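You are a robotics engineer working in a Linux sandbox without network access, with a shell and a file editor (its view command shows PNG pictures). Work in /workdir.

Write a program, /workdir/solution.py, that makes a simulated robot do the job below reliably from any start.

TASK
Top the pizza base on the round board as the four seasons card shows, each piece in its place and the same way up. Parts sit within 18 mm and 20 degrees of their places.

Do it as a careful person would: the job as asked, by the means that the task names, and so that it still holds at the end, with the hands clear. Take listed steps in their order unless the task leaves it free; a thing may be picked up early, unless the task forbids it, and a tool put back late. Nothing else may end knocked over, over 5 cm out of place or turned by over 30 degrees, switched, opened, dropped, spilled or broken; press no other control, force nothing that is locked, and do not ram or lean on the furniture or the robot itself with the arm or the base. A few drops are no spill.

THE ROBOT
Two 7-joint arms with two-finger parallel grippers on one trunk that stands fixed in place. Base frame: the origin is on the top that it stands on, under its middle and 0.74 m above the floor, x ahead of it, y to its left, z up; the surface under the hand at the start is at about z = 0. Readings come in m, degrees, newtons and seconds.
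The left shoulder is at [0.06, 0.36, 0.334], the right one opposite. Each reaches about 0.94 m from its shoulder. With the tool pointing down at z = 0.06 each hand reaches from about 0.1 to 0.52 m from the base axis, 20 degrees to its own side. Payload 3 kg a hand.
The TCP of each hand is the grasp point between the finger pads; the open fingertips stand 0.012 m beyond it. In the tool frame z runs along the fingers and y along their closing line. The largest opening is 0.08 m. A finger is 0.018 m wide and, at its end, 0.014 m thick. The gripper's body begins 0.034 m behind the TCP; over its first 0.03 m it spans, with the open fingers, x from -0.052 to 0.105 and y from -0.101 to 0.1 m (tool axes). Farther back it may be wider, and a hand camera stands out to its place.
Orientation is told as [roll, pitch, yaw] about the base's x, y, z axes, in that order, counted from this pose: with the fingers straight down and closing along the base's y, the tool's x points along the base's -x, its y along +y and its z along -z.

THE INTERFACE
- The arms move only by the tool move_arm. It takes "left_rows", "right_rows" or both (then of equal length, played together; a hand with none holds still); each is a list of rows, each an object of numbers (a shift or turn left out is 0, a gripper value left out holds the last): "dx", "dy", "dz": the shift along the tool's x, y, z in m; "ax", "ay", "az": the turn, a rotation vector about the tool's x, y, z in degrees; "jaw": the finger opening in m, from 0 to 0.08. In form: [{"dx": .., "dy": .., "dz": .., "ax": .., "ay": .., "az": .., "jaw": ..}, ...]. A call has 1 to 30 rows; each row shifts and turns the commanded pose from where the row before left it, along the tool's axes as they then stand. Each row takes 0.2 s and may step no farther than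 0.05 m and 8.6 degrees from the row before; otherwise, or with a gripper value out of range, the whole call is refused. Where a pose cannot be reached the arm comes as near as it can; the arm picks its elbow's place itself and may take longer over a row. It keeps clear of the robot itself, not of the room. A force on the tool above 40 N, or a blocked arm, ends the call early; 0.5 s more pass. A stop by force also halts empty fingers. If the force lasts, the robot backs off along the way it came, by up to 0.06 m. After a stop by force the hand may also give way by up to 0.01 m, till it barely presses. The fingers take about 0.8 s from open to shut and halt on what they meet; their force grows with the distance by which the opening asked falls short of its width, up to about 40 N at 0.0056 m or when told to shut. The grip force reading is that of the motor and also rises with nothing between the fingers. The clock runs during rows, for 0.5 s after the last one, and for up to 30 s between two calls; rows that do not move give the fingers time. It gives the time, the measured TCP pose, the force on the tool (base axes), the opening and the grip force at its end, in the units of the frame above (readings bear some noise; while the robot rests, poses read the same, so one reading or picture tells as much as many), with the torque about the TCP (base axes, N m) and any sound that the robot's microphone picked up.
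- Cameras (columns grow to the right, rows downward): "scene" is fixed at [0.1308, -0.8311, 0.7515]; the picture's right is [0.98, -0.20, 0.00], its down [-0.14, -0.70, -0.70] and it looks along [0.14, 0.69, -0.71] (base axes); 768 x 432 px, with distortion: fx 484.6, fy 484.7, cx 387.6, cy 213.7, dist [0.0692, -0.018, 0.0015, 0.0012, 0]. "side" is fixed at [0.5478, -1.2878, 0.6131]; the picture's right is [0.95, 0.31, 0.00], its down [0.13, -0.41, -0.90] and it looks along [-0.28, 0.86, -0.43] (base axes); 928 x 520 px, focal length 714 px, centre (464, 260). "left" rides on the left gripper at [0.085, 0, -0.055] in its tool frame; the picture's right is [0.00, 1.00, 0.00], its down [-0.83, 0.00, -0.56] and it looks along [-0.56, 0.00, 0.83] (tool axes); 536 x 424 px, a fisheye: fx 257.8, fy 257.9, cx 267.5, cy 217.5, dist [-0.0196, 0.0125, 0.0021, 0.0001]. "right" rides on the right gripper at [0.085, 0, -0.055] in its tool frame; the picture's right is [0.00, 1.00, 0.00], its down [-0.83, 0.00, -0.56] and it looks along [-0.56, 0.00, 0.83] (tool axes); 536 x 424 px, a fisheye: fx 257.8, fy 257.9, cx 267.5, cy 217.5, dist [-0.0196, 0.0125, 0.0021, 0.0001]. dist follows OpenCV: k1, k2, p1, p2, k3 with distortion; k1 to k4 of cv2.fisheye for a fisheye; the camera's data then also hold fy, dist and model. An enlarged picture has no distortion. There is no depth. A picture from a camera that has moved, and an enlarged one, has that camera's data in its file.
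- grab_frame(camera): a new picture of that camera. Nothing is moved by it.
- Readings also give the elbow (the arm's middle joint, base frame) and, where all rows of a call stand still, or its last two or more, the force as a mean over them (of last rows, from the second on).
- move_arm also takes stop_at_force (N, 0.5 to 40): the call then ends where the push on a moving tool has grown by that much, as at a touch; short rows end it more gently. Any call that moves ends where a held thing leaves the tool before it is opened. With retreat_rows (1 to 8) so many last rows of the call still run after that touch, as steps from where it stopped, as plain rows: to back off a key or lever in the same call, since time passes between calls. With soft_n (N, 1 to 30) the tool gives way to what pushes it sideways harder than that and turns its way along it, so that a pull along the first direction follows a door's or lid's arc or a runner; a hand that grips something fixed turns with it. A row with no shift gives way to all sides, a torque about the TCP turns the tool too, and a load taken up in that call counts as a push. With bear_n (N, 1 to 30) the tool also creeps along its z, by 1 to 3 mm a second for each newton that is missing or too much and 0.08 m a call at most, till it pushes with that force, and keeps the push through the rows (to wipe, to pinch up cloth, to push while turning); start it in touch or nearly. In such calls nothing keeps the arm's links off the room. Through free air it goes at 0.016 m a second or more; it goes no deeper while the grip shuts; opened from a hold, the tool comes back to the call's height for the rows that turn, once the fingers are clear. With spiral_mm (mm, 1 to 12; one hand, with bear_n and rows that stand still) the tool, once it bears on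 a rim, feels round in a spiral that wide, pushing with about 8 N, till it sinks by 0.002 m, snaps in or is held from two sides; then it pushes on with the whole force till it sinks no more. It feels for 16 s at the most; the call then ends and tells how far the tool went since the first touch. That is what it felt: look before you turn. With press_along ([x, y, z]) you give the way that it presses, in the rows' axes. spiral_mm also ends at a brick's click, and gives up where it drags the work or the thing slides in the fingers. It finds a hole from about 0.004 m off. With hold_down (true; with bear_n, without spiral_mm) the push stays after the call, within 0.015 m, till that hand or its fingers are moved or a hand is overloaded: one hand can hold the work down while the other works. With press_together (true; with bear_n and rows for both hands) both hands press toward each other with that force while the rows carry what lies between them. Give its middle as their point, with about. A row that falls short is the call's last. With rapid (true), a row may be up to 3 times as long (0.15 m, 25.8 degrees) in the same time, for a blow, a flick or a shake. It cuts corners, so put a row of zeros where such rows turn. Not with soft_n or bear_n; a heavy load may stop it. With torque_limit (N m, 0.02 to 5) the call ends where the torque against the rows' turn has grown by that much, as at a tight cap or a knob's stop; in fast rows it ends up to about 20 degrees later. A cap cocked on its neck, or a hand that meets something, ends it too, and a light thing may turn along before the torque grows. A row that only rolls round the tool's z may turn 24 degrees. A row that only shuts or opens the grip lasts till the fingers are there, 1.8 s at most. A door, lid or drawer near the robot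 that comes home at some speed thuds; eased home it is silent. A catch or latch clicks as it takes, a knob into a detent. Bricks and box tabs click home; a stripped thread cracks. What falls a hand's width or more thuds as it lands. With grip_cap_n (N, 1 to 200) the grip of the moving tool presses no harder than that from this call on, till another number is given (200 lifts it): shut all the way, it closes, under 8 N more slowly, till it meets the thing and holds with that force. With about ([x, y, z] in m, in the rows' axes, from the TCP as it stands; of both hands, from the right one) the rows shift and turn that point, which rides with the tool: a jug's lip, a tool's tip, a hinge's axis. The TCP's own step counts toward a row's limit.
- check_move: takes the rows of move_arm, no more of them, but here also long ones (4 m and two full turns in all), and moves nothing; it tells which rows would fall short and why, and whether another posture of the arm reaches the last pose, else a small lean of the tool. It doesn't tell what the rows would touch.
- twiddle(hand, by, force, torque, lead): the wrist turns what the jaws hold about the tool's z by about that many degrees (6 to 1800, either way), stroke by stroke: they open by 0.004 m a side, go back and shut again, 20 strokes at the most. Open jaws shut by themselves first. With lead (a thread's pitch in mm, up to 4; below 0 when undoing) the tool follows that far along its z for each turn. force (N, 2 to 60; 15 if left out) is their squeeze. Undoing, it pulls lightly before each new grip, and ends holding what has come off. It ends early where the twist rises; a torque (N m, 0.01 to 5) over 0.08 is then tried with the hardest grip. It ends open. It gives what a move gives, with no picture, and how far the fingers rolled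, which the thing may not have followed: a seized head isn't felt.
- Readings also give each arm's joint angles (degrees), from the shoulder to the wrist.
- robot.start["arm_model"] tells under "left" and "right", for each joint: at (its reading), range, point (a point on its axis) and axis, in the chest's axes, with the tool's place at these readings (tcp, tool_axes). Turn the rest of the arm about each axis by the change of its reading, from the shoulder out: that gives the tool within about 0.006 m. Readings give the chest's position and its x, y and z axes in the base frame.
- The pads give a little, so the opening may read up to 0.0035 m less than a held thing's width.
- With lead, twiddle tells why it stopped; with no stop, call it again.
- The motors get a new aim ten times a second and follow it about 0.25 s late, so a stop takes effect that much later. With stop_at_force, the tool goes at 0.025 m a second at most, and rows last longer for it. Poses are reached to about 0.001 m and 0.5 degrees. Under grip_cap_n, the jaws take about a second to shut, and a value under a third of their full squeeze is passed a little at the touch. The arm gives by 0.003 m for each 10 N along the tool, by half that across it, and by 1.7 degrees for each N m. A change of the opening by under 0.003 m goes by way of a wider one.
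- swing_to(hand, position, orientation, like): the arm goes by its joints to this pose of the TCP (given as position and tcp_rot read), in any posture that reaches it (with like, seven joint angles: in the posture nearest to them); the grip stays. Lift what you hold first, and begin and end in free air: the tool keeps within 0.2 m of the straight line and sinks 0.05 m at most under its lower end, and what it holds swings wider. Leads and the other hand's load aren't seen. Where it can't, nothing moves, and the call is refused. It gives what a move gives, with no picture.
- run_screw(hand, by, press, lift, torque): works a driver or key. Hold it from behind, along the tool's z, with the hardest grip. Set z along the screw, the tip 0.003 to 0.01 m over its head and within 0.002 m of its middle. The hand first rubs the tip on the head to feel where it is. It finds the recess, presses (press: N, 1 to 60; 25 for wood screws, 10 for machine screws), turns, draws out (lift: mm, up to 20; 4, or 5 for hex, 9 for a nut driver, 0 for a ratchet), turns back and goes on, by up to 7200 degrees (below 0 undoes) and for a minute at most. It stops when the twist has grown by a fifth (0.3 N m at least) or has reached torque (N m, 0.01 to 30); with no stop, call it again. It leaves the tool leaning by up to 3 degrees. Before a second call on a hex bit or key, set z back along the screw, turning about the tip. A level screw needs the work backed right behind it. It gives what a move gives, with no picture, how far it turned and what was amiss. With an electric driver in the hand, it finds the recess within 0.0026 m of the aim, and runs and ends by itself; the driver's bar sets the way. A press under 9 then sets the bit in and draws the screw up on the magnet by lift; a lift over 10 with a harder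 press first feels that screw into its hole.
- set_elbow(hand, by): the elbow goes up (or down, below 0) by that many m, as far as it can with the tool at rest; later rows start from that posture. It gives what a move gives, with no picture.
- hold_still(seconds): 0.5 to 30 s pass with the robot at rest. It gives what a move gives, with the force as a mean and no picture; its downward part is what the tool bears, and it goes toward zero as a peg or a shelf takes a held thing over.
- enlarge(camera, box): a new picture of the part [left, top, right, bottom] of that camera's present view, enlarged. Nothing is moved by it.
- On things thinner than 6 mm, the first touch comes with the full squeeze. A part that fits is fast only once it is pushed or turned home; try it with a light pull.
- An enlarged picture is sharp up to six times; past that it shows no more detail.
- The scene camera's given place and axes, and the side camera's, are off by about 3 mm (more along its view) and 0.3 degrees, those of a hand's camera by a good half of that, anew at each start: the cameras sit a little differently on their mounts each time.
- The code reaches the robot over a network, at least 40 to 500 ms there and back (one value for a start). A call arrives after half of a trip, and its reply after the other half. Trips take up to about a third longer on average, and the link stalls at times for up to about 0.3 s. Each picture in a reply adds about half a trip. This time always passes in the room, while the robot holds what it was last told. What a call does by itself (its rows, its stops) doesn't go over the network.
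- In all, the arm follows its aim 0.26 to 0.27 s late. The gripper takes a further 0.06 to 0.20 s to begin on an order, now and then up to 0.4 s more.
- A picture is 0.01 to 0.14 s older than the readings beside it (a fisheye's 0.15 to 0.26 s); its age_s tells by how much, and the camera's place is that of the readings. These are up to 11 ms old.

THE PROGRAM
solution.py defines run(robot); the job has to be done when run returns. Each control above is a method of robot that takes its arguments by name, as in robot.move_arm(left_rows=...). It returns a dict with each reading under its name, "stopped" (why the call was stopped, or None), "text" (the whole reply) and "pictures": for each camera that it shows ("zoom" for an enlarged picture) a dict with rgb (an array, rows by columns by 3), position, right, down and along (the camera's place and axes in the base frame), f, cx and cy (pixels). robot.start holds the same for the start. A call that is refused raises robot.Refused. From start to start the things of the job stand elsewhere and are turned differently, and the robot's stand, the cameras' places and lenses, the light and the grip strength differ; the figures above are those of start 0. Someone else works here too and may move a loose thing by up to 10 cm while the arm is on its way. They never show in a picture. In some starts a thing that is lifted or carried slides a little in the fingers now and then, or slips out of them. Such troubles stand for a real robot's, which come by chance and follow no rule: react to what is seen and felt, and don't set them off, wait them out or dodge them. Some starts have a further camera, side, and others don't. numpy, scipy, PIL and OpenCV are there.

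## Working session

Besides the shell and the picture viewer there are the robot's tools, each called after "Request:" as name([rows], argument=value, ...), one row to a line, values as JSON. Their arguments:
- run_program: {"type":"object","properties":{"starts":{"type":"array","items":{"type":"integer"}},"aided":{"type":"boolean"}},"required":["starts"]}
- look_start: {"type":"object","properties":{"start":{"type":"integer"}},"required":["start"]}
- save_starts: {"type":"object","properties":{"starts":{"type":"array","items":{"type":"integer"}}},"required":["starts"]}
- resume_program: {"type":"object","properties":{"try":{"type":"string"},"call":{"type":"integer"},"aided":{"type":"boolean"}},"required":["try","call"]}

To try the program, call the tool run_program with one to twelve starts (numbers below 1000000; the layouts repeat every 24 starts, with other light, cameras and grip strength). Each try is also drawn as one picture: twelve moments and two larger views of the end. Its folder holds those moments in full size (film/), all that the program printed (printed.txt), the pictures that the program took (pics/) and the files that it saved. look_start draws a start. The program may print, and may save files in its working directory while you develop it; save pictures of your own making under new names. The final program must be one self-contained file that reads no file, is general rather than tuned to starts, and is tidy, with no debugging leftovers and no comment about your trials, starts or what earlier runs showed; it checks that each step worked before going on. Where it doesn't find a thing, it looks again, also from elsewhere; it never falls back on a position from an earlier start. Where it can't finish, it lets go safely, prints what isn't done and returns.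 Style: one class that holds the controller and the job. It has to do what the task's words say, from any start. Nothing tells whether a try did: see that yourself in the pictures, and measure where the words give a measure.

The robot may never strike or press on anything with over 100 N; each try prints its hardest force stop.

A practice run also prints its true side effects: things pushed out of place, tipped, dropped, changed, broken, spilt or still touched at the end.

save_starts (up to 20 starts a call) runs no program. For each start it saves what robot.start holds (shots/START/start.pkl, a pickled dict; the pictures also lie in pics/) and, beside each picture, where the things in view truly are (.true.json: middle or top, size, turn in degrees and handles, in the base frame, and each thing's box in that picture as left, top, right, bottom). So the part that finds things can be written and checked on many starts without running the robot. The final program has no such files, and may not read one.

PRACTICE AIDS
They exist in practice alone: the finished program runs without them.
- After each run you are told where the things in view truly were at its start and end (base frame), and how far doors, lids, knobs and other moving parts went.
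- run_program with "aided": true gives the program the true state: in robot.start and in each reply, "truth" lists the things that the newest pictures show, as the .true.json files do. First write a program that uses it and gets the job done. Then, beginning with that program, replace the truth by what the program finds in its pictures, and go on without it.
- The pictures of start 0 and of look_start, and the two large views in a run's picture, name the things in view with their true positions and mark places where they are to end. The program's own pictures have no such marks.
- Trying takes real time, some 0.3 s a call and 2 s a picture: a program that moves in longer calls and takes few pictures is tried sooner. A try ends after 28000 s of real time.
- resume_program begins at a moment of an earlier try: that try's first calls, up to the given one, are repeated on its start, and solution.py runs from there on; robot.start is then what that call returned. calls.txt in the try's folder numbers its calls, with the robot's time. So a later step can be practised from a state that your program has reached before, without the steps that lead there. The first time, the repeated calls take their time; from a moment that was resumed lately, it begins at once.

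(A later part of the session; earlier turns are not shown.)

```bash
cd /workdir; cat src/[a-h]_*.py > solution.py; python3 -m py_compile solution.py && awk 'length>120' solution.py | wc -l; grep -n -E "^class |^def |open\(|pickle|truth" solution.py; cp solution.py tmp/solution_081.py; rm -rf tmp/src_081; cp -r src tmp/src_081; cat src/h_job.py
```

```text
0
15:class PizzaTopper:
1217:def run(robot):
    # ------------------------------------------------------------------ looking

    def snap(self, hand):
        picture = dict(self.robot.grab_frame(camera=hand)["pictures"][hand], hand=hand)
        picture["rgb"] = np.float32(picture["rgb"] * self.gains[hand])
        picture["between_fingers"] = 0.0 if self.carries(hand) else max(self.gap(hand) / 0.22 - 0.02, 0.01)
        return picture

    def view_pose(self, hand, xy, z, yaw, lean=None):
        """A pose from which the hand's camera has this spot in the middle of its clear view."""
        for tilt in range(0, 40, 5) if lean is None else [lean]:
            camera = self.on_hand(np.array([0, 0, z, 0, tilt]), self.CAMERA)
            ahead = camera[0] + (camera[2] - self.SAUCE_Z) * np.tan(np.radians(22 - tilt))
            pose = np.array([*(xy - self.turn(yaw) @ (ahead, 0)), z, yaw, tilt])
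            for _ in range(15):
                if self.body_room(pose) < 0.02:
                    pose[0] += 0.01 * np.sign(0.35 - pose[0])
            if self.stretch(hand, pose) > self.FOLDED or abs(yaw - self.bearing(hand, pose)) > 65:
                break
        return pose

    def view(self, xy, z, yaw=0.0):
        """Bring the working hand's camera over a spot and take a picture."""
        hand = self.hand
        if self.held:
            self.travel(hand, self.view_pose(hand, xy, z, yaw, self.held.lean), rest=2)
        else:
            self.unwind(hand)
            self.travel(hand, self.view_pose(hand, xy, z, yaw), rest=2, jaw=0.06)
        return self.snap(hand)

    def look(self, xy, z, yaw=0.0):
        """Note where the pieces round a spot are. True if the pizza was seen where it belongs."""
        picture = self.view(xy, z, yaw)
        seen = self.note_pizza(picture, self.fit_cross(picture, self.pizza))
        self.note_pieces(picture)
        return seen

    def look_closely(self, piece, yaw):
        """Look at a piece from close by, from a second side if need be. False if it is not there."""
        spot = 0.6 * piece.xy + 0.4 * self.pizza.xy if self.on_pizza(piece) else piece.xy
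        bearing = self.bearing(self.hand, spot)
        yaw = np.clip(yaw, bearing - 60, bearing + 60)
        for turn in (0, 40 if yaw < bearing else -40):
            piece.missed = max(piece.missed, 0.5)
            self.look(spot, self.CLOSE_LOOK_Z, yaw + turn)
            if not piece.missed:
                return True
        self.forget(piece)
        return False

    def measure_perch(self, piece):
        """See from two sides whether a piece has come to rest on top of another, and how high that is."""
        sightings = []
        for aside in (0.045, -0.045):
            shown = self.spot_pieces(self.view(piece.xy + (0, aside), self.CLOSE_LOOK_Z + 0.02))
            sightings += [found for found in shown
                          if found.kind == piece.kind and np.linalg.norm(found.xy - piece.xy) < 0.022][:1]
        if len(sightings) == 2:
            foot = self.nearest_point([np.r_[found.xy, found.floor] for found in sightings],
                                      [np.r_[found.slope, -1] for found in sightings])
            piece.xy, floor = foot[:2], self.floor_under(foot[:2])
            piece.perch = min(foot[2], floor + 0.018) if foot[2] > floor + 0.007 else 0.0
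            piece.floor = piece.perch or floor

    def note_pizza(self, picture, pizza):
        """Take over a well-founded pose of the pizza; what lies on it goes along."""
        if pizza and pizza.support >= 40:
            for piece in filter(self.on_pizza, self.pieces):
                piece.xy = pizza.xy + self.turn(pizza.angle - self.pizza.angle) @ (piece.xy - self.pizza.xy)
            self.pizza = pizza
            self.dough[picture["hand"]] = pizza.dough
        return pizza is not None

    def note_pieces(self, picture):
        """Bring the list of pieces up to date. One that is missing from two pictures is forgotten."""
        shown = self.spot_pieces(picture)
        known, self.pieces = self.pieces, []
        for found in shown:
            near = [piece for piece in known if np.linalg.norm(piece.xy - found.xy) < 0.014]
            known = [piece for piece in known if not any(piece is other for other in near)]
            piece = next((piece for piece in near if piece.kind == found.kind), found)
            vars(piece).update(vars(found), flipped=(piece.flipped + found.flipped) / 2, tries=piece.tries)
            self.pieces.append(piece)
        for piece in known:
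            piece.missed += self.in_plain_view(picture, piece)
        self.pieces += [piece for piece in known if piece.missed < 2]

    def forget(self, piece):
        self.pieces = [other for other in self.pieces if other is not piece]

    def guess_pizza(self):
        """The pizza on which the first pictures agree best, or None."""
        sightings = [pizza for pizza in map(self.spot_pizza, self.robot.start["pictures"].values()) if pizza]
        return min(sightings, key=lambda pizza: sum(np.linalg.norm(pizza.xy - other.xy) for other in sightings),
                   default=None)

    def find_pizza(self):
        """Find the pizza with the left hand's camera, where it is expected or else anywhere."""
        self.work_with("left")
        spots = [np.array([0.35, y]) for y in (-0.15, 0.0, 0.15)]
        for spot in ([self.pizza.xy] if self.pizza else []) + spots:
            with suppress(self.Setback):
                picture = self.view(spot, self.WIDE_LOOK_Z)
                pizza = self.spot_pizza(picture)
                if pizza and np.linalg.norm(pizza.xy - spot) > 0.04:
                    picture = self.view(pizza.xy, self.WIDE_LOOK_Z)
                    pizza = self.fit_cross(picture, pizza)
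                if pizza and pizza.support >= 40:
                    self.note_pizza(picture, pizza)
                    return
        raise self.Setback("the pizza base was not found")

    def read_card(self):
        """Read the places off the card. Two views must agree; they also tell where the card stands."""
        readings = []
        for ahead, left, z in ((0.08, 0.09, 0.32), (0.08, -0.04, 0.31), (0.05, 0.03, 0.35),
                               (0.03, -0.09, 0.33), (0.03, 0.16, 0.33), (0.0, 0.0, 0.3)):
            with suppress(self.Setback):
                self.travel("left", np.array([*(self.pizza.xy + (ahead, left)), z, 0, -36]), rest=2, jaw=0.08)
            picture = self.snap("left")
            sight = self.spot_drawing(picture)
            if sight is None:
                continue
            marks = self.read_drawing(picture, sight)
            for other, other_sight, other_marks in readings:
                if self.same_reading(marks, other_marks):
                    origins = [picture["position"], other["position"]]
                    right, left, top, bottom = (
                        self.nearest_point(origins, [sight(end), other_sight(end)])
                        for end in np.array([(1, 0), (-1, 0), (0, 1), (0, -1)]))
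                    normal = np.cross(right - left, top - bottom)
                    self.card = Record(point=(top + bottom) / 2, normal=normal / np.linalg.norm(normal))
                    self.places = [Record(tries=0, laid=0, **vars(mark)) for mark in marks]
                    return
            readings.append((picture, sight, marks))
        raise self.Setback("the card could not be read")

    def survey(self, hand):
        """Look over the pizza and over the tray on this hand's side."""
        self.work_with(hand)
        self.look(self.pizza.xy, self.WIDE_LOOK_Z)
        pictures = [self.view(self.pizza.xy + (ahead, 0.26 * self.SIDES[hand]), self.WIDE_LOOK_Z)
                    for ahead in (0.03, -0.07)]
        if trays := [tray for tray in map(self.spot_tray, pictures) if tray]:
            self.trays[hand] = max(trays, key=lambda tray: tray.support)
        for picture in pictures:
            self.note_pieces(picture)

    def search(self, kind):
        """Look everywhere, from above and then from nearer by, till a spare piece of this kind shows."""
        hands = (self.hand, self.OTHER[self.hand])
        for hand in hands:
            self.survey(hand)
            if self.spare_pieces(kind):
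                return True
        for hand in hands[::-1]:
            self.work_with(hand)
            for aside in (0.04, 0.18, 0.32):
                for ahead in (-0.12, 0.0, 0.11):
                    with suppress(self.Setback):
                        self.look(self.pizza.xy + (ahead, aside * self.SIDES[hand]), 0.15, -20 * self.SIDES[hand])
                    if self.spare_pieces(kind):
                        return True
        return False

    def inspect(self):
        """Go over the topped pizza quarter by quarter."""
        self.inspected = True
        self.work_with("left")
        for corner in ((1, 1), (1, -1), (-1, -1), (-1, 1)):
            self.look(self.pizza.xy + 0.04 * np.array(corner), self.CLOSE_LOOK_Z + 0.02)
        for piece in [piece for piece in self.pieces if piece.missed and self.on_pizza(piece)]:
            self.look_closely(piece, -30.0)

    # ------------------------------------------------------------------ handling a piece

    def shut(self, plan):
        """Close on a piece; True if it is held."""
        squeeze = self.KINDS[plan.piece.kind].squeeze
        if not squeeze:
            return self.nip(plan)
        self.move(plan.hand, [], jaw=0.0, grip_cap_n=squeeze)
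        if self.grip_force(plan.hand) < squeeze / 2:
            self.move(plan.hand, [], rest=4)
        return self.feels_piece(plan)

    def nip(self, plan):
        """Close to a given opening, a little narrower each time, till the pads just bear on the piece.
        Fingers that shut by force would sink into soft cheese. Each go begins from well open, because
        the fingers make a small change by way of a larger one."""
        for step in range(2, np.clip(3 + 2 * plan.piece.tries, 5, 11)):
            opening = plan.width - 0.0006 * step
            self.move(plan.hand, [], jaw=plan.width + 0.007)
            self.move(plan.hand, [], jaw=opening)
            for _ in range(10):
                gaps, forces = self.watch_grip(plan.hand, 4)
                if np.abs(gaps - opening).max() < 0.0009:
                    break
            if forces.mean() > 0.45:
                return True
        return False

    def take(self, plan):
        """Pick a piece up, after a last look at it from just above."""
        hand, piece = plan.hand, plan.piece
        top = piece.floor + self.KINDS[piece.kind].height
        stubborn = piece.tries > 3

        def pose(tips_z):
            return self.grip_pose(plan.origin, tips_z, plan.take_yaw, plan.lean)

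        self.grips.append(Record(hand=hand, xy=plan.origin, yaw=plan.take_yaw))
        self.travel(hand, pose(top + 0.018), jaw=plan.opening, grip_cap_n=200, rest=2)
        piece.missed = 0.5
        self.note_pieces(self.snap(hand))
        if (piece.missed or np.linalg.norm(piece.xy - plan.origin) > 0.009) and not stubborn:
            raise self.Setback(f"the {piece.kind} is no longer under the hand")
        self.inspected = False
        self.move(hand, [pose(plan.take_z)], step=0.003, stop_at_force=3)
        too_low = pose(plan.take_z)[2] - self.state[hand + "_position"][2]
        if too_low < -0.004:
            raise self.Setback(f"the fingers met something above the {piece.kind}")
        if too_low > 0.0007:
            self.move(hand, [self.lifted(self.pose(hand), too_low)])
        if not self.shut(plan) or (abs(self.gap(hand) - plan.width) > 0.0065 and not stubborn):
            self.move(hand, [], jaw=plan.opening)
            raise self.Setback(f"the fingers did not close well on the {piece.kind}")
        self.held = plan
        self.forget(piece)

    def lower(self, pose):
        """Sink with the held piece to a pose or till it touches; gives how far above the pose that was."""
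        hand = self.held.hand
        self.travel(hand, self.lifted(pose, 0.02), rest=2)
        if not self.move(hand, [pose], step=0.003, stop_at_force=2.5) and "left the tool" in str(self.state["stopped"]):
            self.move(hand, [pose], step=0.003, stop_at_force=2.5)
        return self.state[hand + "_position"][2] - pose[2]

    def let_go(self):
        """Open just wide enough, so that the neighbours stay put, and rise clear."""
        plan, self.held = self.held, None
        self.move(plan.hand, [], jaw=max(self.gap(plan.hand), plan.width) + 0.004)
        self.move(plan.hand, [self.lifted(self.pose(plan.hand), 0.022)], step=0.008)

    def lay(self, place):
        """Lay the held piece on its place, if that is still there and free, and look at the result."""
        plan = self.held
        spot = 0.4 * self.place_xy(place) + 0.6 * self.pizza.xy
        if not any(self.look(spot, z, plan.lay_yaw) for z in (self.CARRY_Z, self.CLOSE_LOOK_Z + 0.02)):
            self.put_back()
            self.find_pizza()
            return
        goal = self.place_xy(place)
        self.grips.append(Record(hand=plan.hand, xy=goal, yaw=plan.lay_yaw))
        if self.blocked(place) or self.lower(self.grip_pose(goal, plan.lay_z, plan.lay_yaw, plan.lean)) > 0.0095:
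            raise self.Setback(f"something is in the way of the {place.kind}")
        self.let_go()
        place.laid += 1
        piece = Record(kind=place.kind, xy=goal, angle=self.place_angle(place), floor=self.SAUCE_Z,
                       perch=0.0, flipped=0.0, missed=0, tries=0)
        self.pieces.append(piece)
        self.look_closely(piece, plan.lay_yaw)

    def put_back(self):
        plan = self.held
        with suppress(self.Setback):
            self.lower(self.grip_pose(plan.origin, plan.take_z + 0.001, plan.take_yaw, plan.lean))
        self.let_go()
        self.look(plan.origin, self.WIDE_LOOK_Z)

    def make_room(self, plan, place):
        """Set aside what lies in the fingers' way or on the place, to where there is the most room."""
        pose = self.grip_pose(plan.origin, plan.take_z, plan.take_yaw, plan.lean)
        prints = self.finger_prints(pose, plan.width, plan.opening)[:, :2]
        spots = [self.place_xy(other) for other in self.places if other is not place]
        if tray := self.trays.get(plan.hand):
            spots += [tray.xy + self.turn(tray.angle) @ (x, y) for x in (-0.03, 0.03, 0.09) for y in (-0.03, 0.03)]
        for other in [p for p in self.pieces if self.distance_to(p, prints).min() < 0 or self.blocks(p, place)]:
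            if other is plan.piece or not self.look_closely(other, plan.take_yaw):
                continue
            spot = max(spots, key=lambda xy: min(np.linalg.norm(piece.xy - xy) for piece in self.pieces))
            aside = self.plan_transfer(plan.hand, other, spot, other.angle)
            if aside.cost < np.inf:
                self.take(aside)
                aside.origin, aside.take_yaw, aside.take_z = spot, aside.lay_yaw, aside.lay_z
                self.put_back()

    def skim(self):
        """Pass the fingertips just over the toppings, which tips over one that stands on its edge."""
        self.inspected = False
        self.work_with("left")
        tips_z = self.SAUCE_Z + max(shape.height for shape in self.KINDS.values()) + 0.005
        for yaw in (0, -70):
            for spots in self.grid((-0.11, 0.111), (-0.09, 0.091), 0.036).swapaxes(0, 1):
                poses = [self.grip_pose(self.pizza.xy + self.turn(yaw) @ spot, tips_z, yaw, 0) for spot in spots]
                if lane := [pose for pose in poses if self.body_room(pose) > 0.01]:
                    self.travel("left", self.lifted(lane[0], 0.02), jaw=0.008, rest=2)
                    self.move("left", lane, step=0.005, stop_at_force=0.7)

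    def turn_over(self, taker):
        """Pass the held piece to the other hand, nose to nose, which turns it upside down."""
        giver = self.held
        right = giver if giver.hand == "right" else taker
        middle = self.HANDOVER + (0, 0, self.WRIST_BACK * np.sin(np.radians(right.lean)))

        def ready(plan):
            return np.array([*(middle + (0.04, 0.2 * self.SIDES[plan.hand], 0.02)), 0, plan.lean])

        def facing(plan, back=0.0):
            tips = plan.hold - self.KINDS[plan.piece.kind].height / 2 + back
            ahead, _, up = self.grip_pose(np.zeros(2), tips, 0, plan.lean)[:3]
            if plan is right:
                return np.array([*(middle - (0, up, ahead)), -90, 90 + plan.lean, 0])
            return np.array([*(middle + (ahead, up, 0)), -plan.lean, 0, -90])

        self.travel(giver.hand, ready(giver))
        self.travel(taker.hand, ready(taker), jaw=taker.width + 0.022, grip_cap_n=200)
        passed = all(self.move(plan.hand, [facing(plan, 0.04)], step=0.025, rest=2)
                     and self.move(plan.hand, [facing(plan)], step=0.005, stop_at_force=3) and self.feels_piece(giver)
                     for plan in (giver, taker)) and self.shut(taker)
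        self.held, empty = (taker, giver) if passed else (giver, taker)
        self.move(empty.hand, [], jaw=empty.width + 0.022)
        if np.linalg.norm(self.aim[empty.hand][0] - middle) < 0.035:
            self.move(empty.hand, [facing(empty, 0.05)], step=0.02)
        self.move(empty.hand, [ready(empty)])
        self.work_with(self.held.hand)
        self.go(self.hand, lambda: [ready(self.held)])
        if not passed:
            raise self.Setback(f"the {giver.piece.kind} could not be turned over")

    # ------------------------------------------------------------------ the job

    def place_xy(self, place):
        return self.pizza.xy + self.turn(self.pizza.angle) @ place.spot * self.SAUCE_RADIUS

    def place_angle(self, place):
        return place.angle + self.pizza.angle

    def on_pizza(self, piece):
        return np.linalg.norm(piece.xy - self.pizza.xy) < self.RIM_RADIUS

    def fills(self, piece, place, share=None):
        """Whether a piece lies in this place. The demand eases a little each time it is laid again."""
        share = share or min(self.GOOD_SHARE + 0.08 * max(place.laid - 1, 0), 0.85)
        shape = self.KINDS[piece.kind]
        turned = abs(self.wrap(piece.angle - self.place_angle(place))) if shape.long > shape.short else 0
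        return (piece.kind == place.kind and piece.flipped < 0.4 and turned < share * self.ALLOWED_TURN
                and np.linalg.norm(piece.xy - self.place_xy(place)) < share * self.ALLOWED_SHIFT)

    def open_places(self, share=None):
        return [place for place in self.places if not any(self.fills(piece, place, share) for piece in self.pieces)]

    def spare_pieces(self, kind):
        return [piece for piece in self.pieces
                if piece.kind == kind and not any(self.fills(piece, place) for place in self.places)]

    def blocks(self, piece, place):
        return not piece.missed and self.distance_to(piece, self.place_xy(place)) < self.KINDS[place.kind].short - 0.004

    def blocked(self, place, mover=None):
        return any(self.blocks(piece, place) for piece in self.pieces if piece is not mover)

    def next_transfer(self):
        """The piece and the place to do next; the piece is None if there is none to be seen.
        Kinds go in the card's order. Strays on the pizza come first, and the middle of a row
        before its ends, which leaves the fingers the most room."""
        order = list(self.KINDS)

        def rank(piece, place):
            way = np.linalg.norm(piece.xy - self.place_xy(place)) if piece else 1.0
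            return (self.blocked(place, piece), order.index(place.kind), piece is None,
                    piece and (piece.missed >= 1, piece.tries // 2, way > 0.025, not self.on_pizza(piece)),
                    round(np.ptp(np.abs(place.spot)), 1) > 0.2, way)

        pairs = [(piece, place) for place in self.open_places() if place.tries < self.TRIES_PER_PLACE
                 for piece in self.spare_pieces(place.kind) or [None]]
        return min(pairs, key=lambda pair: rank(*pair), default=None)

    def best_plan(self, piece, place):
        """How to take a piece: to its place, or only as far as the other hand if it is upside down."""
        aside = piece.xy[1] - self.pizza.xy[1]
        goal = (piece.xy, piece.angle) if piece.flipped >= 0.4 else (self.place_xy(place), self.place_angle(place))
        plans = [self.plan_transfer(hand, piece, *goal) for hand, side in self.SIDES.items() if aside * side > -0.15]
        plan = min(plans, key=lambda plan: plan.cost + (plan.hand != self.hand))
        if plan.cost == np.inf:
            raise self.Setback(f"the {piece.kind} lies out of reach")
        return plan

    def transfer(self, piece, place):
        piece.tries += 1
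        plan = self.best_plan(piece, place)
        self.work_with(plan.hand)
        if place.tries > 2 or self.blocked(place, piece):
            self.make_room(plan, place)
        if place.tries > 1:
            self.measure_perch(piece)
        if not self.look_closely(piece, plan.take_yaw):
            raise self.Setback(f"the {piece.kind} is not where it was seen")
        if self.fills(piece, place):
            return
        flipped = piece.flipped >= 0.4
        plan = self.best_plan(piece, place)
        self.work_with(plan.hand)
        self.take(plan)
        if flipped:
            upright = Record(kind=piece.kind, xy=self.HANDOVER[:2], angle=0.0, floor=self.HANDOVER[2])
            taker = self.plan_transfer(self.OTHER[plan.hand], upright, self.place_xy(place), 0.0)
            if taker.cost == np.inf:
                raise self.Setback(f"the other hand cannot lay the {piece.kind}")
            taker.origin, taker.take_yaw, taker.take_z = self.place_xy(place), taker.lay_yaw, taker.lay_z
            self.turn_over(taker)
        self.lay(place)

    def recover(self):
        """After a setback: put down what is still held, and see where things are now."""
        spot = self.pose(self.hand)[:2]
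        if self.held and self.feels_piece(self.held):
            self.put_back()
            return
        if self.held:
            spot, self.held = (spot + self.held.origin) / 2, None
        self.move(self.hand, [self.lifted(self.pose(self.hand), 0.025)], step=0.01)
        self.look(spot, self.WIDE_LOOK_Z)

    def top_pizza(self):
        self.pizza = self.guess_pizza()
        self.find_pizza()
        self.read_card()
        for hand in self.SIDES:
            with suppress(self.Setback):
                self.survey(hand)
        while (pair := self.next_transfer()) or not self.inspected:
            try:
                if pair is None:
                    self.inspect()
                    continue
                piece, place = pair
                place.tries += 1
                if piece:
                    self.transfer(piece, place)
                elif not self.search(place.kind):
                    place.tries += self.TRIES_PER_PLACE // 3
                    self.skim()
            except self.Setback as setback:
                print(f"Setback: {setback}.")
                with suppress(self.Setback):
                    self.recover()

    def run(self):
        try:
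            self.top_pizza()
        except (self.Setback, self.robot.Refused) as trouble:
            print(f"Cannot go on: {trouble}.")
        with suppress(self.Setback, self.robot.Refused):
            if self.held:
                self.put_back()
        for hand in (self.hand, self.OTHER[self.hand]):
            with suppress(self.Setback, self.robot.Refused):
                self.park(hand)
        missing = [place.kind for place in self.open_places(share=1.0)]
        if not self.places:
            print("Not done: no topping was laid.")
        elif missing:
            print(f"Not done: places still lack {', '.join(missing)}.")
        else:
            print(f"All {len(self.places)} pieces lie in their places.")


def run(robot):
    PizzaTopper(robot).run()
```

Request:
run_program(starts=[325,326,327,328,329,330,331,332,333,334,335,336])

```text
start 325: the program ran to its end; ended at 519 s after 318 calls; force stops 0; side effects: none; picture: runs/081_start325/film.png
truly, at the start (base frame, m): mozzarella slice middle [0.268, -0.465, 0.015], turned -89.0 degrees; sausage slice middle [0.334, -0.464, 0.014], turned -52.0 degrees; sausage slice middle [0.4, -0.463, 0.014], turned -15.0 degrees; sausage slice middle [0.466, -0.463, 0.014], turned 22.0 degrees; mozzarella slice middle [0.279, 0.104, 0.015], turned -29.0 degrees; black olive middle [0.345, 0.105, 0.017], turned 8.0 degrees; black olive middle [0.411, 0.107, 0.017], turned 45.0 degrees; black olive middle [0.477, 0.109, 0.017], turned 82.0 degrees; mozzarella slice middle [0.278, 0.04, 0.015], turned 31.0 degrees; mushroom cap middle [0.344, 0.041, 0.016], turned 68.0 degrees; mushroom cap middle [0.41, 0.043, 0.016], turned 105.0 degrees; mushroom cap middle [0.476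, 0.045, 0.016], turned 142.0 degrees; mozzarella slice middle [0.27, -0.401, 0.015], turned 91.0 degrees; tomato half middle [0.336, -0.4, 0.016], turned 128.0 degrees; tomato half middle [0.402, -0.399, 0.016], turned 165.0 degrees; tomato half middle [0.468, -0.399, 0.016], turned -158.0 degrees
truly, at the end (base frame, m): mozzarella slice middle [0.387, -0.217, 0.027], turned -134.0 degrees; sausage slice middle [0.443, -0.213, 0.026], turned -36.0 degrees; sausage slice middle [0.42, -0.248, 0.026], turned -51.0 degrees; sausage slice middle [0.383, -0.272, 0.026], turned 102.0 degrees; mozzarella slice middle [0.389, -0.153, 0.027], turned -30.0 degrees; black olive middle [0.385, -0.098, 0.029], turned -89.0 degrees; black olive middle [0.422, -0.119, 0.029], turned 86.0 degrees; black olive middle [0.445, -0.158, 0.029], turned 89.0 degrees; mozzarella slice middle [0.326, -0.154, 0.027], turned 31.0 degrees; mushroom cap middle [0.295, -0.12, 0.028], turned 29.0 degrees; mushroom cap middle [0.331, -0.098, 0.028], turned 7.0 degrees; mushroom cap middle [0.27, -0.157, 0.028], turned 151.0 degrees; mozzarella slice middle [0.322, -0.217, 0.027], turned 63.0 degrees; tomato half middle [0.296, -0.245, 0.028], turned 160.0 degrees; tomato half middle [0.33, -0.271, 0.028], turned 169.0 degrees; tomato half middle [0.272, -0.213, 0.028], turned -158.0 degrees
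Setback: the olive is no longer under the hand.
All 16 pieces lie in their places.

start 326: the program ran to its end; ended at 620 s after 299 calls; force stops 0; side effects: none; picture: runs/081_start326/film.png
truly, at the start (base frame, m): mozzarella slice middle [0.24, -0.459, 0.015], turned -98.0 degrees; sausage slice middle [0.306, -0.468, 0.014], turned -61.0 degrees; sausage slice middle [0.371, -0.476, 0.014], turned -24.0 degrees; sausage slice middle [0.436, -0.485, 0.014], turned 13.0 degrees; mozzarella slice middle [0.215, 0.104, 0.015], turned -35.0 degrees; black olive middle [0.281, 0.098, 0.017], turned 2.0 degrees; black olive middle [0.346, 0.092, 0.017], turned 39.0 degrees; black olive middle [0.412, 0.086, 0.017], turned 76.0 degrees; mozzarella slice middle [0.206, 0.041, 0.015], turned 25.0 degrees; mushroom cap middle [0.272, 0.035, 0.016], turned 62.0 degrees; mushroom cap middle [0.338, 0.029, 0.016], turned 99.0 degrees; mushroom cap middle [0.403, 0.023, 0.016], turned 136.0 degrees; mozzarella slice middle [0.252, -0.396, 0.015], turned 82.0 degrees; tomato half middle [0.317, -0.405, 0.016], turned 119.0 degrees; tomato half middle [0.383, -0.413, 0.016], turned 156.0 degrees; tomato half middle [0.448, -0.422, 0.016], turned -167.0 degrees
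truly, at the end (base frame, m): mozzarella slice middle [0.389, -0.219, 0.027], turned -130.0 degrees; sausage slice middle [0.445, -0.212, 0.026], turned -36.0 degrees; sausage slice middle [0.421, -0.251, 0.026], turned -60.0 degrees; sausage slice middle [0.382, -0.267, 0.026], turned 89.0 degrees; mozzarella slice middle [0.389, -0.155, 0.027], turned -15.0 degrees; black olive middle [0.442, -0.162, 0.029], turned 87.0 degrees; black olive middle [0.381, -0.1, 0.029], turned -95.0 degrees; black olive middle [0.417, -0.118, 0.029], turned 94.0 degrees; mozzarella slice middle [0.323, -0.156, 0.027], turned 57.0 degrees; mushroom cap middle [0.27, -0.154, 0.028], turned 76.0 degrees; mushroom cap middle [0.292, -0.126, 0.028], turned 61.0 degrees; mushroom cap middle [0.326, -0.097, 0.028], turned 45.0 degrees; mozzarella slice middle [0.324, -0.22, 0.027], turned 50.0 degrees; tomato half middle [0.293, -0.253, 0.028], turned 150.0 degrees; tomato half middle [0.328, -0.272, 0.028], turned 119.0 degrees; tomato half middle [0.27, -0.212, 0.028], turned -168.0 degrees
Setback: the mozzarella is no longer under the hand.
All 16 pieces lie in their places.

start 327: the program ran to its end; ended at 488 s after 295 calls; force stops 0; side effects: none; picture: runs/081_start327/film.png
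truly, at the start (base frame, m): mozzarella slice middle [0.243, -0.457, 0.015], turned -97.0 degrees; sausage slice middle [0.309, -0.465, 0.014], turned -60.0 degrees; sausage slice middle [0.374, -0.472, 0.014], turned -23.0 degrees; sausage slice middle [0.44, -0.48, 0.014], turned 14.0 degrees; mozzarella slice middle [0.26, 0.104, 0.015], turned -31.0 degrees; black olive middle [0.326, 0.102, 0.017], turned 6.0 degrees; black olive middle [0.392, 0.101, 0.017], turned 43.0 degrees; black olive middle [0.458, 0.099, 0.017], turned 80.0 degrees; mozzarella slice middle [0.256, 0.04, 0.015], turned 29.0 degrees; mushroom cap middle [0.322, 0.038, 0.016], turned 66.0 degrees; mushroom cap middle [0.388, 0.037, 0.016], turned 103.0 degrees; mushroom cap middle [0.454, 0.035, 0.016], turned 140.0 degrees; mozzarella slice middle [0.254, -0.394, 0.015], turned 83.0 degrees; tomato half middle [0.319, -0.402, 0.016], turned 120.0 degrees; tomato half middle [0.385, -0.409, 0.016], turned 157.0 degrees; tomato half middle [0.45, -0.417, 0.016], turned -166.0 degrees
truly, at the end (base frame, m): mozzarella slice middle [0.389, -0.217, 0.027], turned -137.0 degrees; sausage slice middle [0.384, -0.271, 0.026], turned 24.0 degrees; sausage slice middle [0.422, -0.25, 0.026], turned -59.0 degrees; sausage slice middle [0.447, -0.211, 0.026], turned 26.0 degrees; mozzarella slice middle [0.389, -0.154, 0.027], turned -34.0 degrees; black olive middle [0.443, -0.159, 0.029], turned 88.0 degrees; black olive middle [0.382, -0.099, 0.029], turned -90.0 degrees; black olive middle [0.42, -0.122, 0.029], turned 91.0 degrees; mozzarella slice middle [0.324, -0.153, 0.027], turned 29.0 degrees; mushroom cap middle [0.292, -0.124, 0.028], turned 31.0 degrees; mushroom cap middle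 [0.33, -0.097, 0.028], turned 7.0 degrees; mushroom cap middle [0.269, -0.16, 0.028], turned 156.0 degrees; mozzarella slice middle [0.325, -0.218, 0.027], turned 64.0 degrees; tomato half middle [0.293, -0.252, 0.028], turned 152.0 degrees; tomato half middle [0.33, -0.271, 0.028], turned 161.0 degrees; tomato half middle [0.27, -0.21, 0.028], turned -166.0 degrees
All 16 pieces lie in their places.

start 328: the program ran to its end; ended at 618 s after 299 calls; force stops 0; side effects: none; picture: runs/081_start328/film.png
truly, at the start (base frame, m): mozzarella slice middle [0.24, -0.456, 0.015], turned -96.0 degrees; sausage slice middle [0.306, -0.463, 0.014], turned -59.0 degrees; sausage slice middle [0.372, -0.47, 0.014], turned -22.0 degrees; sausage slice middle [0.437, -0.477, 0.014], turned 15.0 degrees; mozzarella slice middle [0.254, 0.114, 0.015], turned -34.0 degrees; black olive middle [0.32, 0.11, 0.017], turned 3.0 degrees; black olive middle [0.386, 0.106, 0.017], turned 40.0 degrees; black olive middle [0.452, 0.102, 0.017], turned 77.0 degrees; mozzarella slice middle [0.247, 0.05, 0.015], turned 26.0 degrees; mushroom cap middle [0.313, 0.046, 0.016], turned 63.0 degrees; mushroom cap middle [0.379, 0.042, 0.016], turned 100.0 degrees; mushroom cap middle [0.445, 0.038, 0.016], turned 137.0 degrees; mozzarella slice middle [0.25, -0.393, 0.015], turned 84.0 degrees; tomato half middle [0.316, -0.4, 0.016], turned 121.0 degrees; tomato half middle [0.381, -0.406, 0.016], turned 158.0 degrees; tomato half middle [0.447, -0.413, 0.016], turned -165.0 degrees
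truly, at the end (base frame, m): mozzarella slice middle [0.391, -0.217, 0.027], turned -136.0 degrees; sausage slice middle [0.385, -0.27, 0.026], turned 32.0 degrees; sausage slice middle [0.423, -0.247, 0.026], turned -58.0 degrees; sausage slice middle [0.444, -0.211, 0.026], turned 31.0 degrees; mozzarella slice middle [0.39, -0.151, 0.027], turned -9.0 degrees; black olive middle [0.443, -0.156, 0.029], turned -88.0 degrees; black olive middle [0.385, -0.097, 0.029], turned -92.0 degrees; black olive middle [0.42, -0.121, 0.029], turned 88.0 degrees; mozzarella slice middle [0.324, -0.151, 0.027], turned 28.0 degrees; mushroom cap middle [0.293, -0.117, 0.028], turned 28.0 degrees; mushroom cap middle [0.331, -0.099, 0.028], turned 3.0 degrees; mushroom cap middle [0.271, -0.158, 0.028], turned 163.0 degrees; mozzarella slice middle [0.325, -0.216, 0.027], turned 52.0 degrees; tomato half middle [0.293, -0.248, 0.028], turned 153.0 degrees; tomato half middle [0.333, -0.269, 0.028], turned 165.0 degrees; tomato half middle [0.271, -0.21, 0.028], turned -169.0 degrees
Setback: the mushroom is no longer under the hand.
All 16 pieces lie in their places.

start 329: the program ran to its end; ended at 551 s after 329 calls; force stops 0; side effects: none; picture: runs/081_start329/film.png
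truly, at the start (base frame, m): mozzarella slice middle [0.242, -0.465, 0.015], turned -88.0 degrees; sausage slice middle [0.308, -0.463, 0.014], turned -51.0 degrees; sausage slice middle [0.374, -0.461, 0.014], turned -14.0 degrees; sausage slice middle [0.44, -0.459, 0.014], turned 23.0 degrees; mozzarella slice middle [0.19, 0.116, 0.015], turned -33.0 degrees; black olive middle [0.256, 0.112, 0.017], turned 4.0 degrees; black olive middle [0.322, 0.109, 0.017], turned 41.0 degrees; black olive middle [0.388, 0.105, 0.017], turned 78.0 degrees; mozzarella slice middle [0.183, 0.052, 0.015], turned 27.0 degrees; mushroom cap middle [0.249, 0.049, 0.016], turned 64.0 degrees; mushroom cap middle [0.315, 0.045, 0.016], turned 101.0 degrees; mushroom cap middle [0.381, 0.041, 0.016], turned 138.0 degrees; mozzarella slice middle [0.243, -0.401, 0.015], turned 92.0 degrees; tomato half middle [0.309, -0.399, 0.016], turned 129.0 degrees; tomato half middle [0.375, -0.397, 0.016], turned 166.0 degrees; tomato half middle [0.441, -0.395, 0.016], turned -157.0 degrees
truly, at the end (base frame, m): mozzarella slice middle [0.388, -0.218, 0.027], turned -114.0 degrees; sausage slice middle [0.445, -0.21, 0.026], turned -27.0 degrees; sausage slice middle [0.381, -0.268, 0.026], turned 62.0 degrees; sausage slice middle [0.421, -0.25, 0.026], turned -13.0 degrees; mozzarella slice middle [0.389, -0.152, 0.027], turned -57.0 degrees; black olive middle [0.442, -0.159, 0.029], turned -90.0 degrees; black olive middle [0.382, -0.098, 0.029], turned -90.0 degrees; black olive middle [0.419, -0.121, 0.029], turned 87.0 degrees; mozzarella slice middle [0.324, -0.154, 0.027], turned 50.0 degrees; mushroom cap middle [0.27, -0.157, 0.028], turned 76.0 degrees; mushroom cap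 middle [0.293, -0.121, 0.028], turned 66.0 degrees; mushroom cap middle [0.328, -0.1, 0.028], turned 38.0 degrees; mozzarella slice middle [0.324, -0.218, 0.027], turned 64.0 degrees; tomato half middle [0.294, -0.247, 0.028], turned 160.0 degrees; tomato half middle [0.33, -0.271, 0.028], turned 175.0 degrees; tomato half middle [0.271, -0.212, 0.028], turned -155.0 degrees
Setback: the olive slipped from the fingers.
All 16 pieces lie in their places.

start 330: the program ran to its end; ended at 544 s after 312 calls; force stops 0; side effects: none; picture: runs/081_start330/film.png
truly, at the start (base frame, m): mozzarella slice middle [0.229, -0.481, 0.015], turned -88.0 degrees; sausage slice middle [0.295, -0.479, 0.014], turned -51.0 degrees; sausage slice middle [0.361, -0.477, 0.014], turned -14.0 degrees; sausage slice middle [0.427, -0.474, 0.014], turned 23.0 degrees; mozzarella slice middle [0.225, 0.114, 0.015], turned -35.0 degrees; black olive middle [0.291, 0.108, 0.017], turned 2.0 degrees; black olive middle [0.356, 0.102, 0.017], turned 39.0 degrees; black olive middle [0.422, 0.096, 0.017], turned 76.0 degrees; mozzarella slice middle [0.216, 0.05, 0.015], turned 25.0 degrees; mushroom cap middle [0.282, 0.044, 0.016], turned 62.0 degrees; mushroom cap middle [0.347, 0.038, 0.016], turned 99.0 degrees; mushroom cap middle [0.413, 0.032, 0.016], turned 136.0 degrees; mozzarella slice middle [0.23, -0.417, 0.015], turned 92.0 degrees; tomato half middle [0.296, -0.415, 0.016], turned 129.0 degrees; tomato half middle [0.362, -0.413, 0.016], turned 166.0 degrees; tomato half middle [0.428, -0.41, 0.016], turned -157.0 degrees
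truly, at the end (base frame, m): mozzarella slice middle [0.39, -0.22, 0.027], turned -123.0 degrees; sausage slice middle [0.444, -0.213, 0.026], turned -27.0 degrees; sausage slice middle [0.385, -0.271, 0.026], turned 62.0 degrees; sausage slice middle [0.421, -0.251, 0.026], turned -12.0 degrees; mozzarella slice middle [0.387, -0.154, 0.027], turned -6.0 degrees; black olive middle [0.444, -0.158, 0.029], turned -91.0 degrees; black olive middle [0.382, -0.097, 0.029], turned -90.0 degrees; black olive middle [0.422, -0.122, 0.029], turned 89.0 degrees; mozzarella slice middle [0.323, -0.153, 0.027], turned 25.0 degrees; mushroom cap middle [0.289, -0.118, 0.028], turned 22.0 degrees; mushroom cap middle [0.331, -0.097, 0.028], turned -5.0 degrees; mushroom cap middle [0.269, -0.156, 0.028], turned 152.0 degrees; mozzarella slice middle [0.324, -0.217, 0.027], turned 68.0 degrees; tomato half middle [0.293, -0.251, 0.028], turned 167.0 degrees; tomato half middle [0.328, -0.272, 0.028], turned 175.0 degrees; tomato half middle [0.27, -0.211, 0.028], turned -161.0 degrees
All 16 pieces lie in their places.

start 331: the program ran to its end; ended at 617 s after 307 calls; force stops 0; side effects: none; picture: runs/081_start331/film.png
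truly, at the start (base frame, m): mozzarella slice middle [0.243, -0.456, 0.015], turned -94.0 degrees; sausage slice middle [0.309, -0.461, 0.014], turned -57.0 degrees; sausage slice middle [0.375, -0.465, 0.014], turned -20.0 degrees; sausage slice middle [0.441, -0.469, 0.014], turned 17.0 degrees; mozzarella slice middle [0.25, 0.12, 0.015], turned -31.0 degrees; black olive middle [0.316, 0.119, 0.017], turned 6.0 degrees; black olive middle [0.382, 0.117, 0.017], turned 43.0 degrees; black olive middle [0.448, 0.116, 0.017], turned 80.0 degrees; mozzarella slice middle [0.246, 0.056, 0.015], turned 29.0 degrees; mushroom cap middle [0.312, 0.055, 0.016], turned 66.0 degrees; mushroom cap middle [0.378, 0.054, 0.016], turned 103.0 degrees; mushroom cap middle [0.444, 0.052, 0.016], turned 140.0 degrees; mozzarella slice middle [0.25, -0.393, 0.015], turned 86.0 degrees; tomato half middle [0.316, -0.397, 0.016], turned 123.0 degrees; tomato half middle [0.382, -0.401, 0.016], turned 160.0 degrees; tomato half middle [0.448, -0.405, 0.016], turned -163.0 degrees
truly, at the end (base frame, m): mozzarella slice middle [0.387, -0.215, 0.027], turned -134.0 degrees; sausage slice middle [0.384, -0.265, 0.026], turned 27.0 degrees; sausage slice middle [0.423, -0.248, 0.026], turned -56.0 degrees; sausage slice middle [0.446, -0.209, 0.026], turned 33.0 degrees; mozzarella slice middle [0.389, -0.153, 0.027], turned 3.0 degrees; black olive middle [0.442, -0.158, 0.029], turned -91.0 degrees; black olive middle [0.383, -0.1, 0.029], turned -90.0 degrees; black olive middle [0.418, -0.122, 0.029], turned 90.0 degrees; mozzarella slice middle [0.324, -0.154, 0.027], turned 30.0 degrees; mushroom cap middle [0.291, -0.12, 0.028], turned 31.0 degrees; mushroom cap middle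 [0.329, -0.1, 0.028], turned 0.0 degrees; mushroom cap middle [0.272, -0.158, 0.028], turned 159.0 degrees; mozzarella slice middle [0.325, -0.218, 0.027], turned 55.0 degrees; tomato half middle [0.292, -0.248, 0.028], turned 155.0 degrees; tomato half middle [0.332, -0.27, 0.028], turned 168.0 degrees; tomato half middle [0.274, -0.211, 0.028], turned -170.0 degrees
All 16 pieces lie in their places.

start 332: the program ran to its end; ended at 539 s after 311 calls; force stops 0; side effects: none; picture: runs/081_start332/film.png
truly, at the start (base frame, m): mozzarella slice middle [0.247, -0.476, 0.015], turned -86.0 degrees; sausage slice middle [0.313, -0.471, 0.014], turned -49.0 degrees; sausage slice middle [0.379, -0.467, 0.014], turned -12.0 degrees; sausage slice middle [0.445, -0.463, 0.014], turned 25.0 degrees; mozzarella slice middle [0.235, 0.09, 0.015], turned -29.0 degrees; black olive middle [0.301, 0.092, 0.017], turned 8.0 degrees; black olive middle [0.367, 0.093, 0.017], turned 45.0 degrees; black olive middle [0.433, 0.094, 0.017], turned 82.0 degrees; mozzarella slice middle [0.233, 0.026, 0.015], turned 31.0 degrees; mushroom cap middle [0.299, 0.028, 0.016], turned 68.0 degrees; mushroom cap middle [0.365, 0.029, 0.016], turned 105.0 degrees; mushroom cap middle [0.431, 0.03, 0.016], turned 142.0 degrees; mozzarella slice middle [0.246, -0.412, 0.015], turned 94.0 degrees; tomato half middle [0.312, -0.407, 0.016], turned 131.0 degrees; tomato half middle [0.377, -0.403, 0.016], turned 168.0 degrees; tomato half middle [0.443, -0.399, 0.016], turned -155.0 degrees
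truly, at the end (base frame, m): mozzarella slice middle [0.39, -0.218, 0.027], turned -122.0 degrees; sausage slice middle [0.444, -0.212, 0.026], turned -29.0 degrees; sausage slice middle [0.386, -0.271, 0.026], turned 68.0 degrees; sausage slice middle [0.423, -0.248, 0.026], turned -11.0 degrees; mozzarella slice middle [0.391, -0.153, 0.027], turned -26.0 degrees; black olive middle [0.443, -0.161, 0.029], turned 85.0 degrees; black olive middle [0.383, -0.1, 0.029], turned -89.0 degrees; black olive middle [0.42, -0.123, 0.029], turned 94.0 degrees; mozzarella slice middle [0.322, -0.154, 0.027], turned 31.0 degrees; mushroom cap middle [0.291, -0.118, 0.028], turned 29.0 degrees; mushroom cap middle [0.33, -0.098, 0.028], turned 3.0 degrees; mushroom cap middle [0.264, -0.162, 0.028], turned 159.0 degrees; mozzarella slice middle [0.324, -0.216, 0.027], turned 60.0 degrees; tomato half middle [0.289, -0.258, 0.028], turned 163.0 degrees; tomato half middle [0.33, -0.273, 0.028], turned -168.0 degrees; tomato half middle [0.27, -0.211, 0.028], turned -151.0 degrees
All 16 pieces lie in their places.

start 333: the program ran to its end; ended at 534 s after 319 calls; force stops 0; side effects: none; picture: runs/081_start333/film.png
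truly, at the start (base frame, m): mozzarella slice middle [0.262, -0.464, 0.015], turned -93.0 degrees; sausage slice middle [0.328, -0.468, 0.014], turned -56.0 degrees; sausage slice middle [0.394, -0.472, 0.014], turned -19.0 degrees; sausage slice middle [0.46, -0.476, 0.014], turned 18.0 degrees; mozzarella slice middle [0.276, 0.109, 0.015], turned -37.0 degrees; black olive middle [0.341, 0.101, 0.017], turned 0.0 degrees; black olive middle [0.407, 0.093, 0.017], turned 37.0 degrees; black olive middle [0.472, 0.086, 0.017], turned 74.0 degrees; mozzarella slice middle [0.265, 0.046, 0.015], turned 23.0 degrees; mushroom cap middle [0.331, 0.038, 0.016], turned 60.0 degrees; mushroom cap middle [0.396, 0.03, 0.016], turned 97.0 degrees; mushroom cap middle [0.462, 0.022, 0.016], turned 134.0 degrees; mozzarella slice middle [0.269, -0.4, 0.015], turned 87.0 degrees; tomato half middle [0.335, -0.404, 0.016], turned 124.0 degrees; tomato half middle [0.401, -0.408, 0.016], turned 161.0 degrees; tomato half middle [0.467, -0.412, 0.016], turned -162.0 degrees
truly, at the end (base frame, m): mozzarella slice middle [0.39, -0.214, 0.027], turned -133.0 degrees; sausage slice middle [0.382, -0.268, 0.026], turned 23.0 degrees; sausage slice middle [0.424, -0.251, 0.026], turned -56.0 degrees; sausage slice middle [0.446, -0.211, 0.026], turned 29.0 degrees; mozzarella slice middle [0.389, -0.151, 0.027], turned -36.0 degrees; black olive middle [0.446, -0.156, 0.029], turned -92.0 degrees; black olive middle [0.385, -0.091, 0.029], turned -87.0 degrees; black olive middle [0.418, -0.12, 0.029], turned 88.0 degrees; mozzarella slice middle [0.324, -0.151, 0.027], turned 28.0 degrees; mushroom cap middle [0.292, -0.118, 0.028], turned 24.0 degrees; mushroom cap middle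 [0.333, -0.095, 0.028], turned -7.0 degrees; mushroom cap middle [0.271, -0.156, 0.028], turned 151.0 degrees; mozzarella slice middle [0.323, -0.215, 0.027], turned 47.0 degrees; tomato half middle [0.294, -0.248, 0.028], turned 156.0 degrees; tomato half middle [0.334, -0.271, 0.028], turned 172.0 degrees; tomato half middle [0.272, -0.21, 0.028], turned -167.0 degrees
All 16 pieces lie in their places.

start 334: the program ran to its end; ended at 787 s after 439 calls; force stops 0; side effects: none; picture: runs/081_start334/film.png
truly, at the start (base frame, m): mozzarella slice middle [0.263, -0.473, 0.015], turned -85.0 degrees; sausage slice middle [0.328, -0.468, 0.014], turned -48.0 degrees; sausage slice middle [0.394, -0.463, 0.014], turned -11.0 degrees; sausage slice middle [0.46, -0.457, 0.014], turned 26.0 degrees; mozzarella slice middle [0.261, 0.116, 0.015], turned -32.0 degrees; black olive middle [0.327, 0.114, 0.017], turned 5.0 degrees; black olive middle [0.393, 0.111, 0.017], turned 42.0 degrees; black olive middle [0.459, 0.109, 0.017], turned 79.0 degrees; mozzarella slice middle [0.256, 0.052, 0.015], turned 28.0 degrees; mushroom cap middle [0.321, 0.05, 0.016], turned 65.0 degrees; mushroom cap middle [0.387, 0.048, 0.016], turned 102.0 degrees; mushroom cap middle [0.453, 0.045, 0.016], turned 139.0 degrees; mozzarella slice middle [0.26, -0.409, 0.015], turned 95.0 degrees; tomato half middle [0.326, -0.404, 0.016], turned 132.0 degrees; tomato half middle [0.392, -0.398, 0.016], turned 169.0 degrees; tomato half middle [0.458, -0.393, 0.016], turned -154.0 degrees
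truly, at the end (base frame, m): mozzarella slice middle [0.39, -0.22, 0.027], turned -97.0 degrees; sausage slice middle [0.44, -0.214, 0.026], turned 26.0 degrees; sausage slice middle [0.386, -0.271, 0.026], turned 69.0 degrees; sausage slice middle [0.423, -0.249, 0.026], turned 48.0 degrees; mozzarella slice middle [0.386, -0.155, 0.027], turned 1.0 degrees; black olive middle [0.443, -0.16, 0.029], turned -99.0 degrees; black olive middle [0.383, -0.101, 0.029], turned -92.0 degrees; black olive middle [0.418, -0.124, 0.029], turned 89.0 degrees; mozzarella slice middle [0.326, -0.153, 0.027], turned 29.0 degrees; mushroom cap middle [0.295, -0.123, 0.028], turned 30.0 degrees; mushroom cap middle [0.33, -0.098, 0.028], turned -2.0 degrees; mushroom cap middle [0.27, -0.158, 0.028], turned 155.0 degrees; mozzarella slice middle [0.324, -0.219, 0.027], turned 55.0 degrees; tomato half middle [0.291, -0.251, 0.028], turned 164.0 degrees; tomato half middle [0.331, -0.27, 0.028], turned 177.0 degrees; tomato half middle [0.268, -0.212, 0.028], turned -162.0 degrees
Setback: the sausage is no longer under the hand.
Setback: the olive slipped from the fingers.
Setback: the fingers met something above the olive.
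All 16 pieces lie in their places.

start 335: the program ran to its end; ended at 512 s after 300 calls; force stops 0; side effects: none; picture: runs/081_start335/film.png
truly, at the start (base frame, m): mozzarella slice middle [0.262, -0.47, 0.015], turned -87.0 degrees; sausage slice middle [0.328, -0.467, 0.014], turned -50.0 degrees; sausage slice middle [0.394, -0.463, 0.014], turned -13.0 degrees; sausage slice middle [0.46, -0.46, 0.014], turned 24.0 degrees; mozzarella slice middle [0.192, 0.087, 0.015], turned -24.0 degrees; black olive middle [0.258, 0.094, 0.017], turned 13.0 degrees; black olive middle [0.324, 0.101, 0.017], turned 50.0 degrees; black olive middle [0.389, 0.107, 0.017], turned 87.0 degrees; mozzarella slice middle [0.196, 0.023, 0.015], turned 36.0 degrees; mushroom cap middle [0.262, 0.03, 0.016], turned 73.0 degrees; mushroom cap middle [0.327, 0.037, 0.016], turned 110.0 degrees; mushroom cap middle [0.393, 0.043, 0.016], turned 147.0 degrees; mozzarella slice middle [0.262, -0.406, 0.015], turned 93.0 degrees; tomato half middle [0.328, -0.403, 0.016], turned 130.0 degrees; tomato half middle [0.393, -0.399, 0.016], turned 167.0 degrees; tomato half middle [0.459, -0.396, 0.016], turned -156.0 degrees
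truly, at the end (base frame, m): mozzarella slice middle [0.389, -0.22, 0.027], turned -131.0 degrees; sausage slice middle [0.446, -0.21, 0.026], turned -25.0 degrees; sausage slice middle [0.382, -0.273, 0.026], turned 68.0 degrees; sausage slice middle [0.423, -0.249, 0.026], turned -11.0 degrees; mozzarella slice middle [0.388, -0.153, 0.027], turned 38.0 degrees; black olive middle [0.442, -0.16, 0.029], turned 86.0 degrees; black olive middle [0.384, -0.101, 0.029], turned -89.0 degrees; black olive middle [0.422, -0.123, 0.029], turned 88.0 degrees; mozzarella slice middle [0.324, -0.153, 0.027], turned 64.0 degrees; mushroom cap middle [0.293, -0.12, 0.028], turned 37.0 degrees; mushroom cap middle [0.333, -0.098, 0.028], turned 4.0 degrees; mushroom cap middle [0.268, -0.163, 0.028], turned 163.0 degrees; mozzarella slice middle [0.327, -0.215, 0.027], turned 52.0 degrees; tomato half middle [0.294, -0.249, 0.028], turned 162.0 degrees; tomato half middle [0.331, -0.271, 0.028], turned 172.0 degrees; tomato half middle [0.272, -0.211, 0.028], turned -155.0 degrees
All 16 pieces lie in their places.

start 336: the program ran to its end; ended at 502 s after 317 calls; force stops 0; side effects: none; picture: runs/081_start336/film.png
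truly, at the start (base frame, m): mozzarella slice middle [0.226, -0.477, 0.015], turned -89.0 degrees; sausage slice middle [0.292, -0.476, 0.014], turned -52.0 degrees; sausage slice middle [0.358, -0.475, 0.014], turned -15.0 degrees; sausage slice middle [0.424, -0.473, 0.014], turned 22.0 degrees; mozzarella slice middle [0.273, 0.114, 0.015], turned -31.0 degrees; black olive middle [0.339, 0.113, 0.017], turned 6.0 degrees; black olive middle [0.405, 0.111, 0.017], turned 43.0 degrees; black olive middle [0.471, 0.109, 0.017], turned 80.0 degrees; mozzarella slice middle [0.268, 0.05, 0.015], turned 29.0 degrees; mushroom cap middle [0.334, 0.049, 0.016], turned 66.0 degrees; mushroom cap middle [0.4, 0.047, 0.016], turned 103.0 degrees; mushroom cap middle [0.466, 0.046, 0.016], turned 140.0 degrees; mozzarella slice middle [0.228, -0.413, 0.015], turned 91.0 degrees; tomato half middle [0.294, -0.412, 0.016], turned 128.0 degrees; tomato half middle [0.36, -0.411, 0.016], turned 165.0 degrees; tomato half middle [0.426, -0.409, 0.016], turned -158.0 degrees
truly, at the end (base frame, m): mozzarella slice middle [0.387, -0.215, 0.027], turned -124.0 degrees; sausage slice middle [0.444, -0.211, 0.026], turned -28.0 degrees; sausage slice middle [0.383, -0.265, 0.026], turned 61.0 degrees; sausage slice middle [0.423, -0.251, 0.026], turned -14.0 degrees; mozzarella slice middle [0.387, -0.153, 0.027], turned -32.0 degrees; black olive middle [0.379, -0.099, 0.029], turned -91.0 degrees; black olive middle [0.419, -0.121, 0.029], turned -85.0 degrees; black olive middle [0.444, -0.158, 0.029], turned 91.0 degrees; mozzarella slice middle [0.324, -0.152, 0.027], turned 31.0 degrees; mushroom cap middle [0.29, -0.119, 0.028], turned 30.0 degrees; mushroom cap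 middle [0.328, -0.096, 0.028], turned -1.0 degrees; mushroom cap middle [0.269, -0.159, 0.028], turned 156.0 degrees; mozzarella slice middle [0.323, -0.218, 0.027], turned 51.0 degrees; tomato half middle [0.273, -0.211, 0.028], turned 145.0 degrees; tomato half middle [0.295, -0.248, 0.028], turned -163.0 degrees; tomato half middle [0.333, -0.271, 0.028], turned -149.0 degrees
All 16 pieces lie in their places.
```

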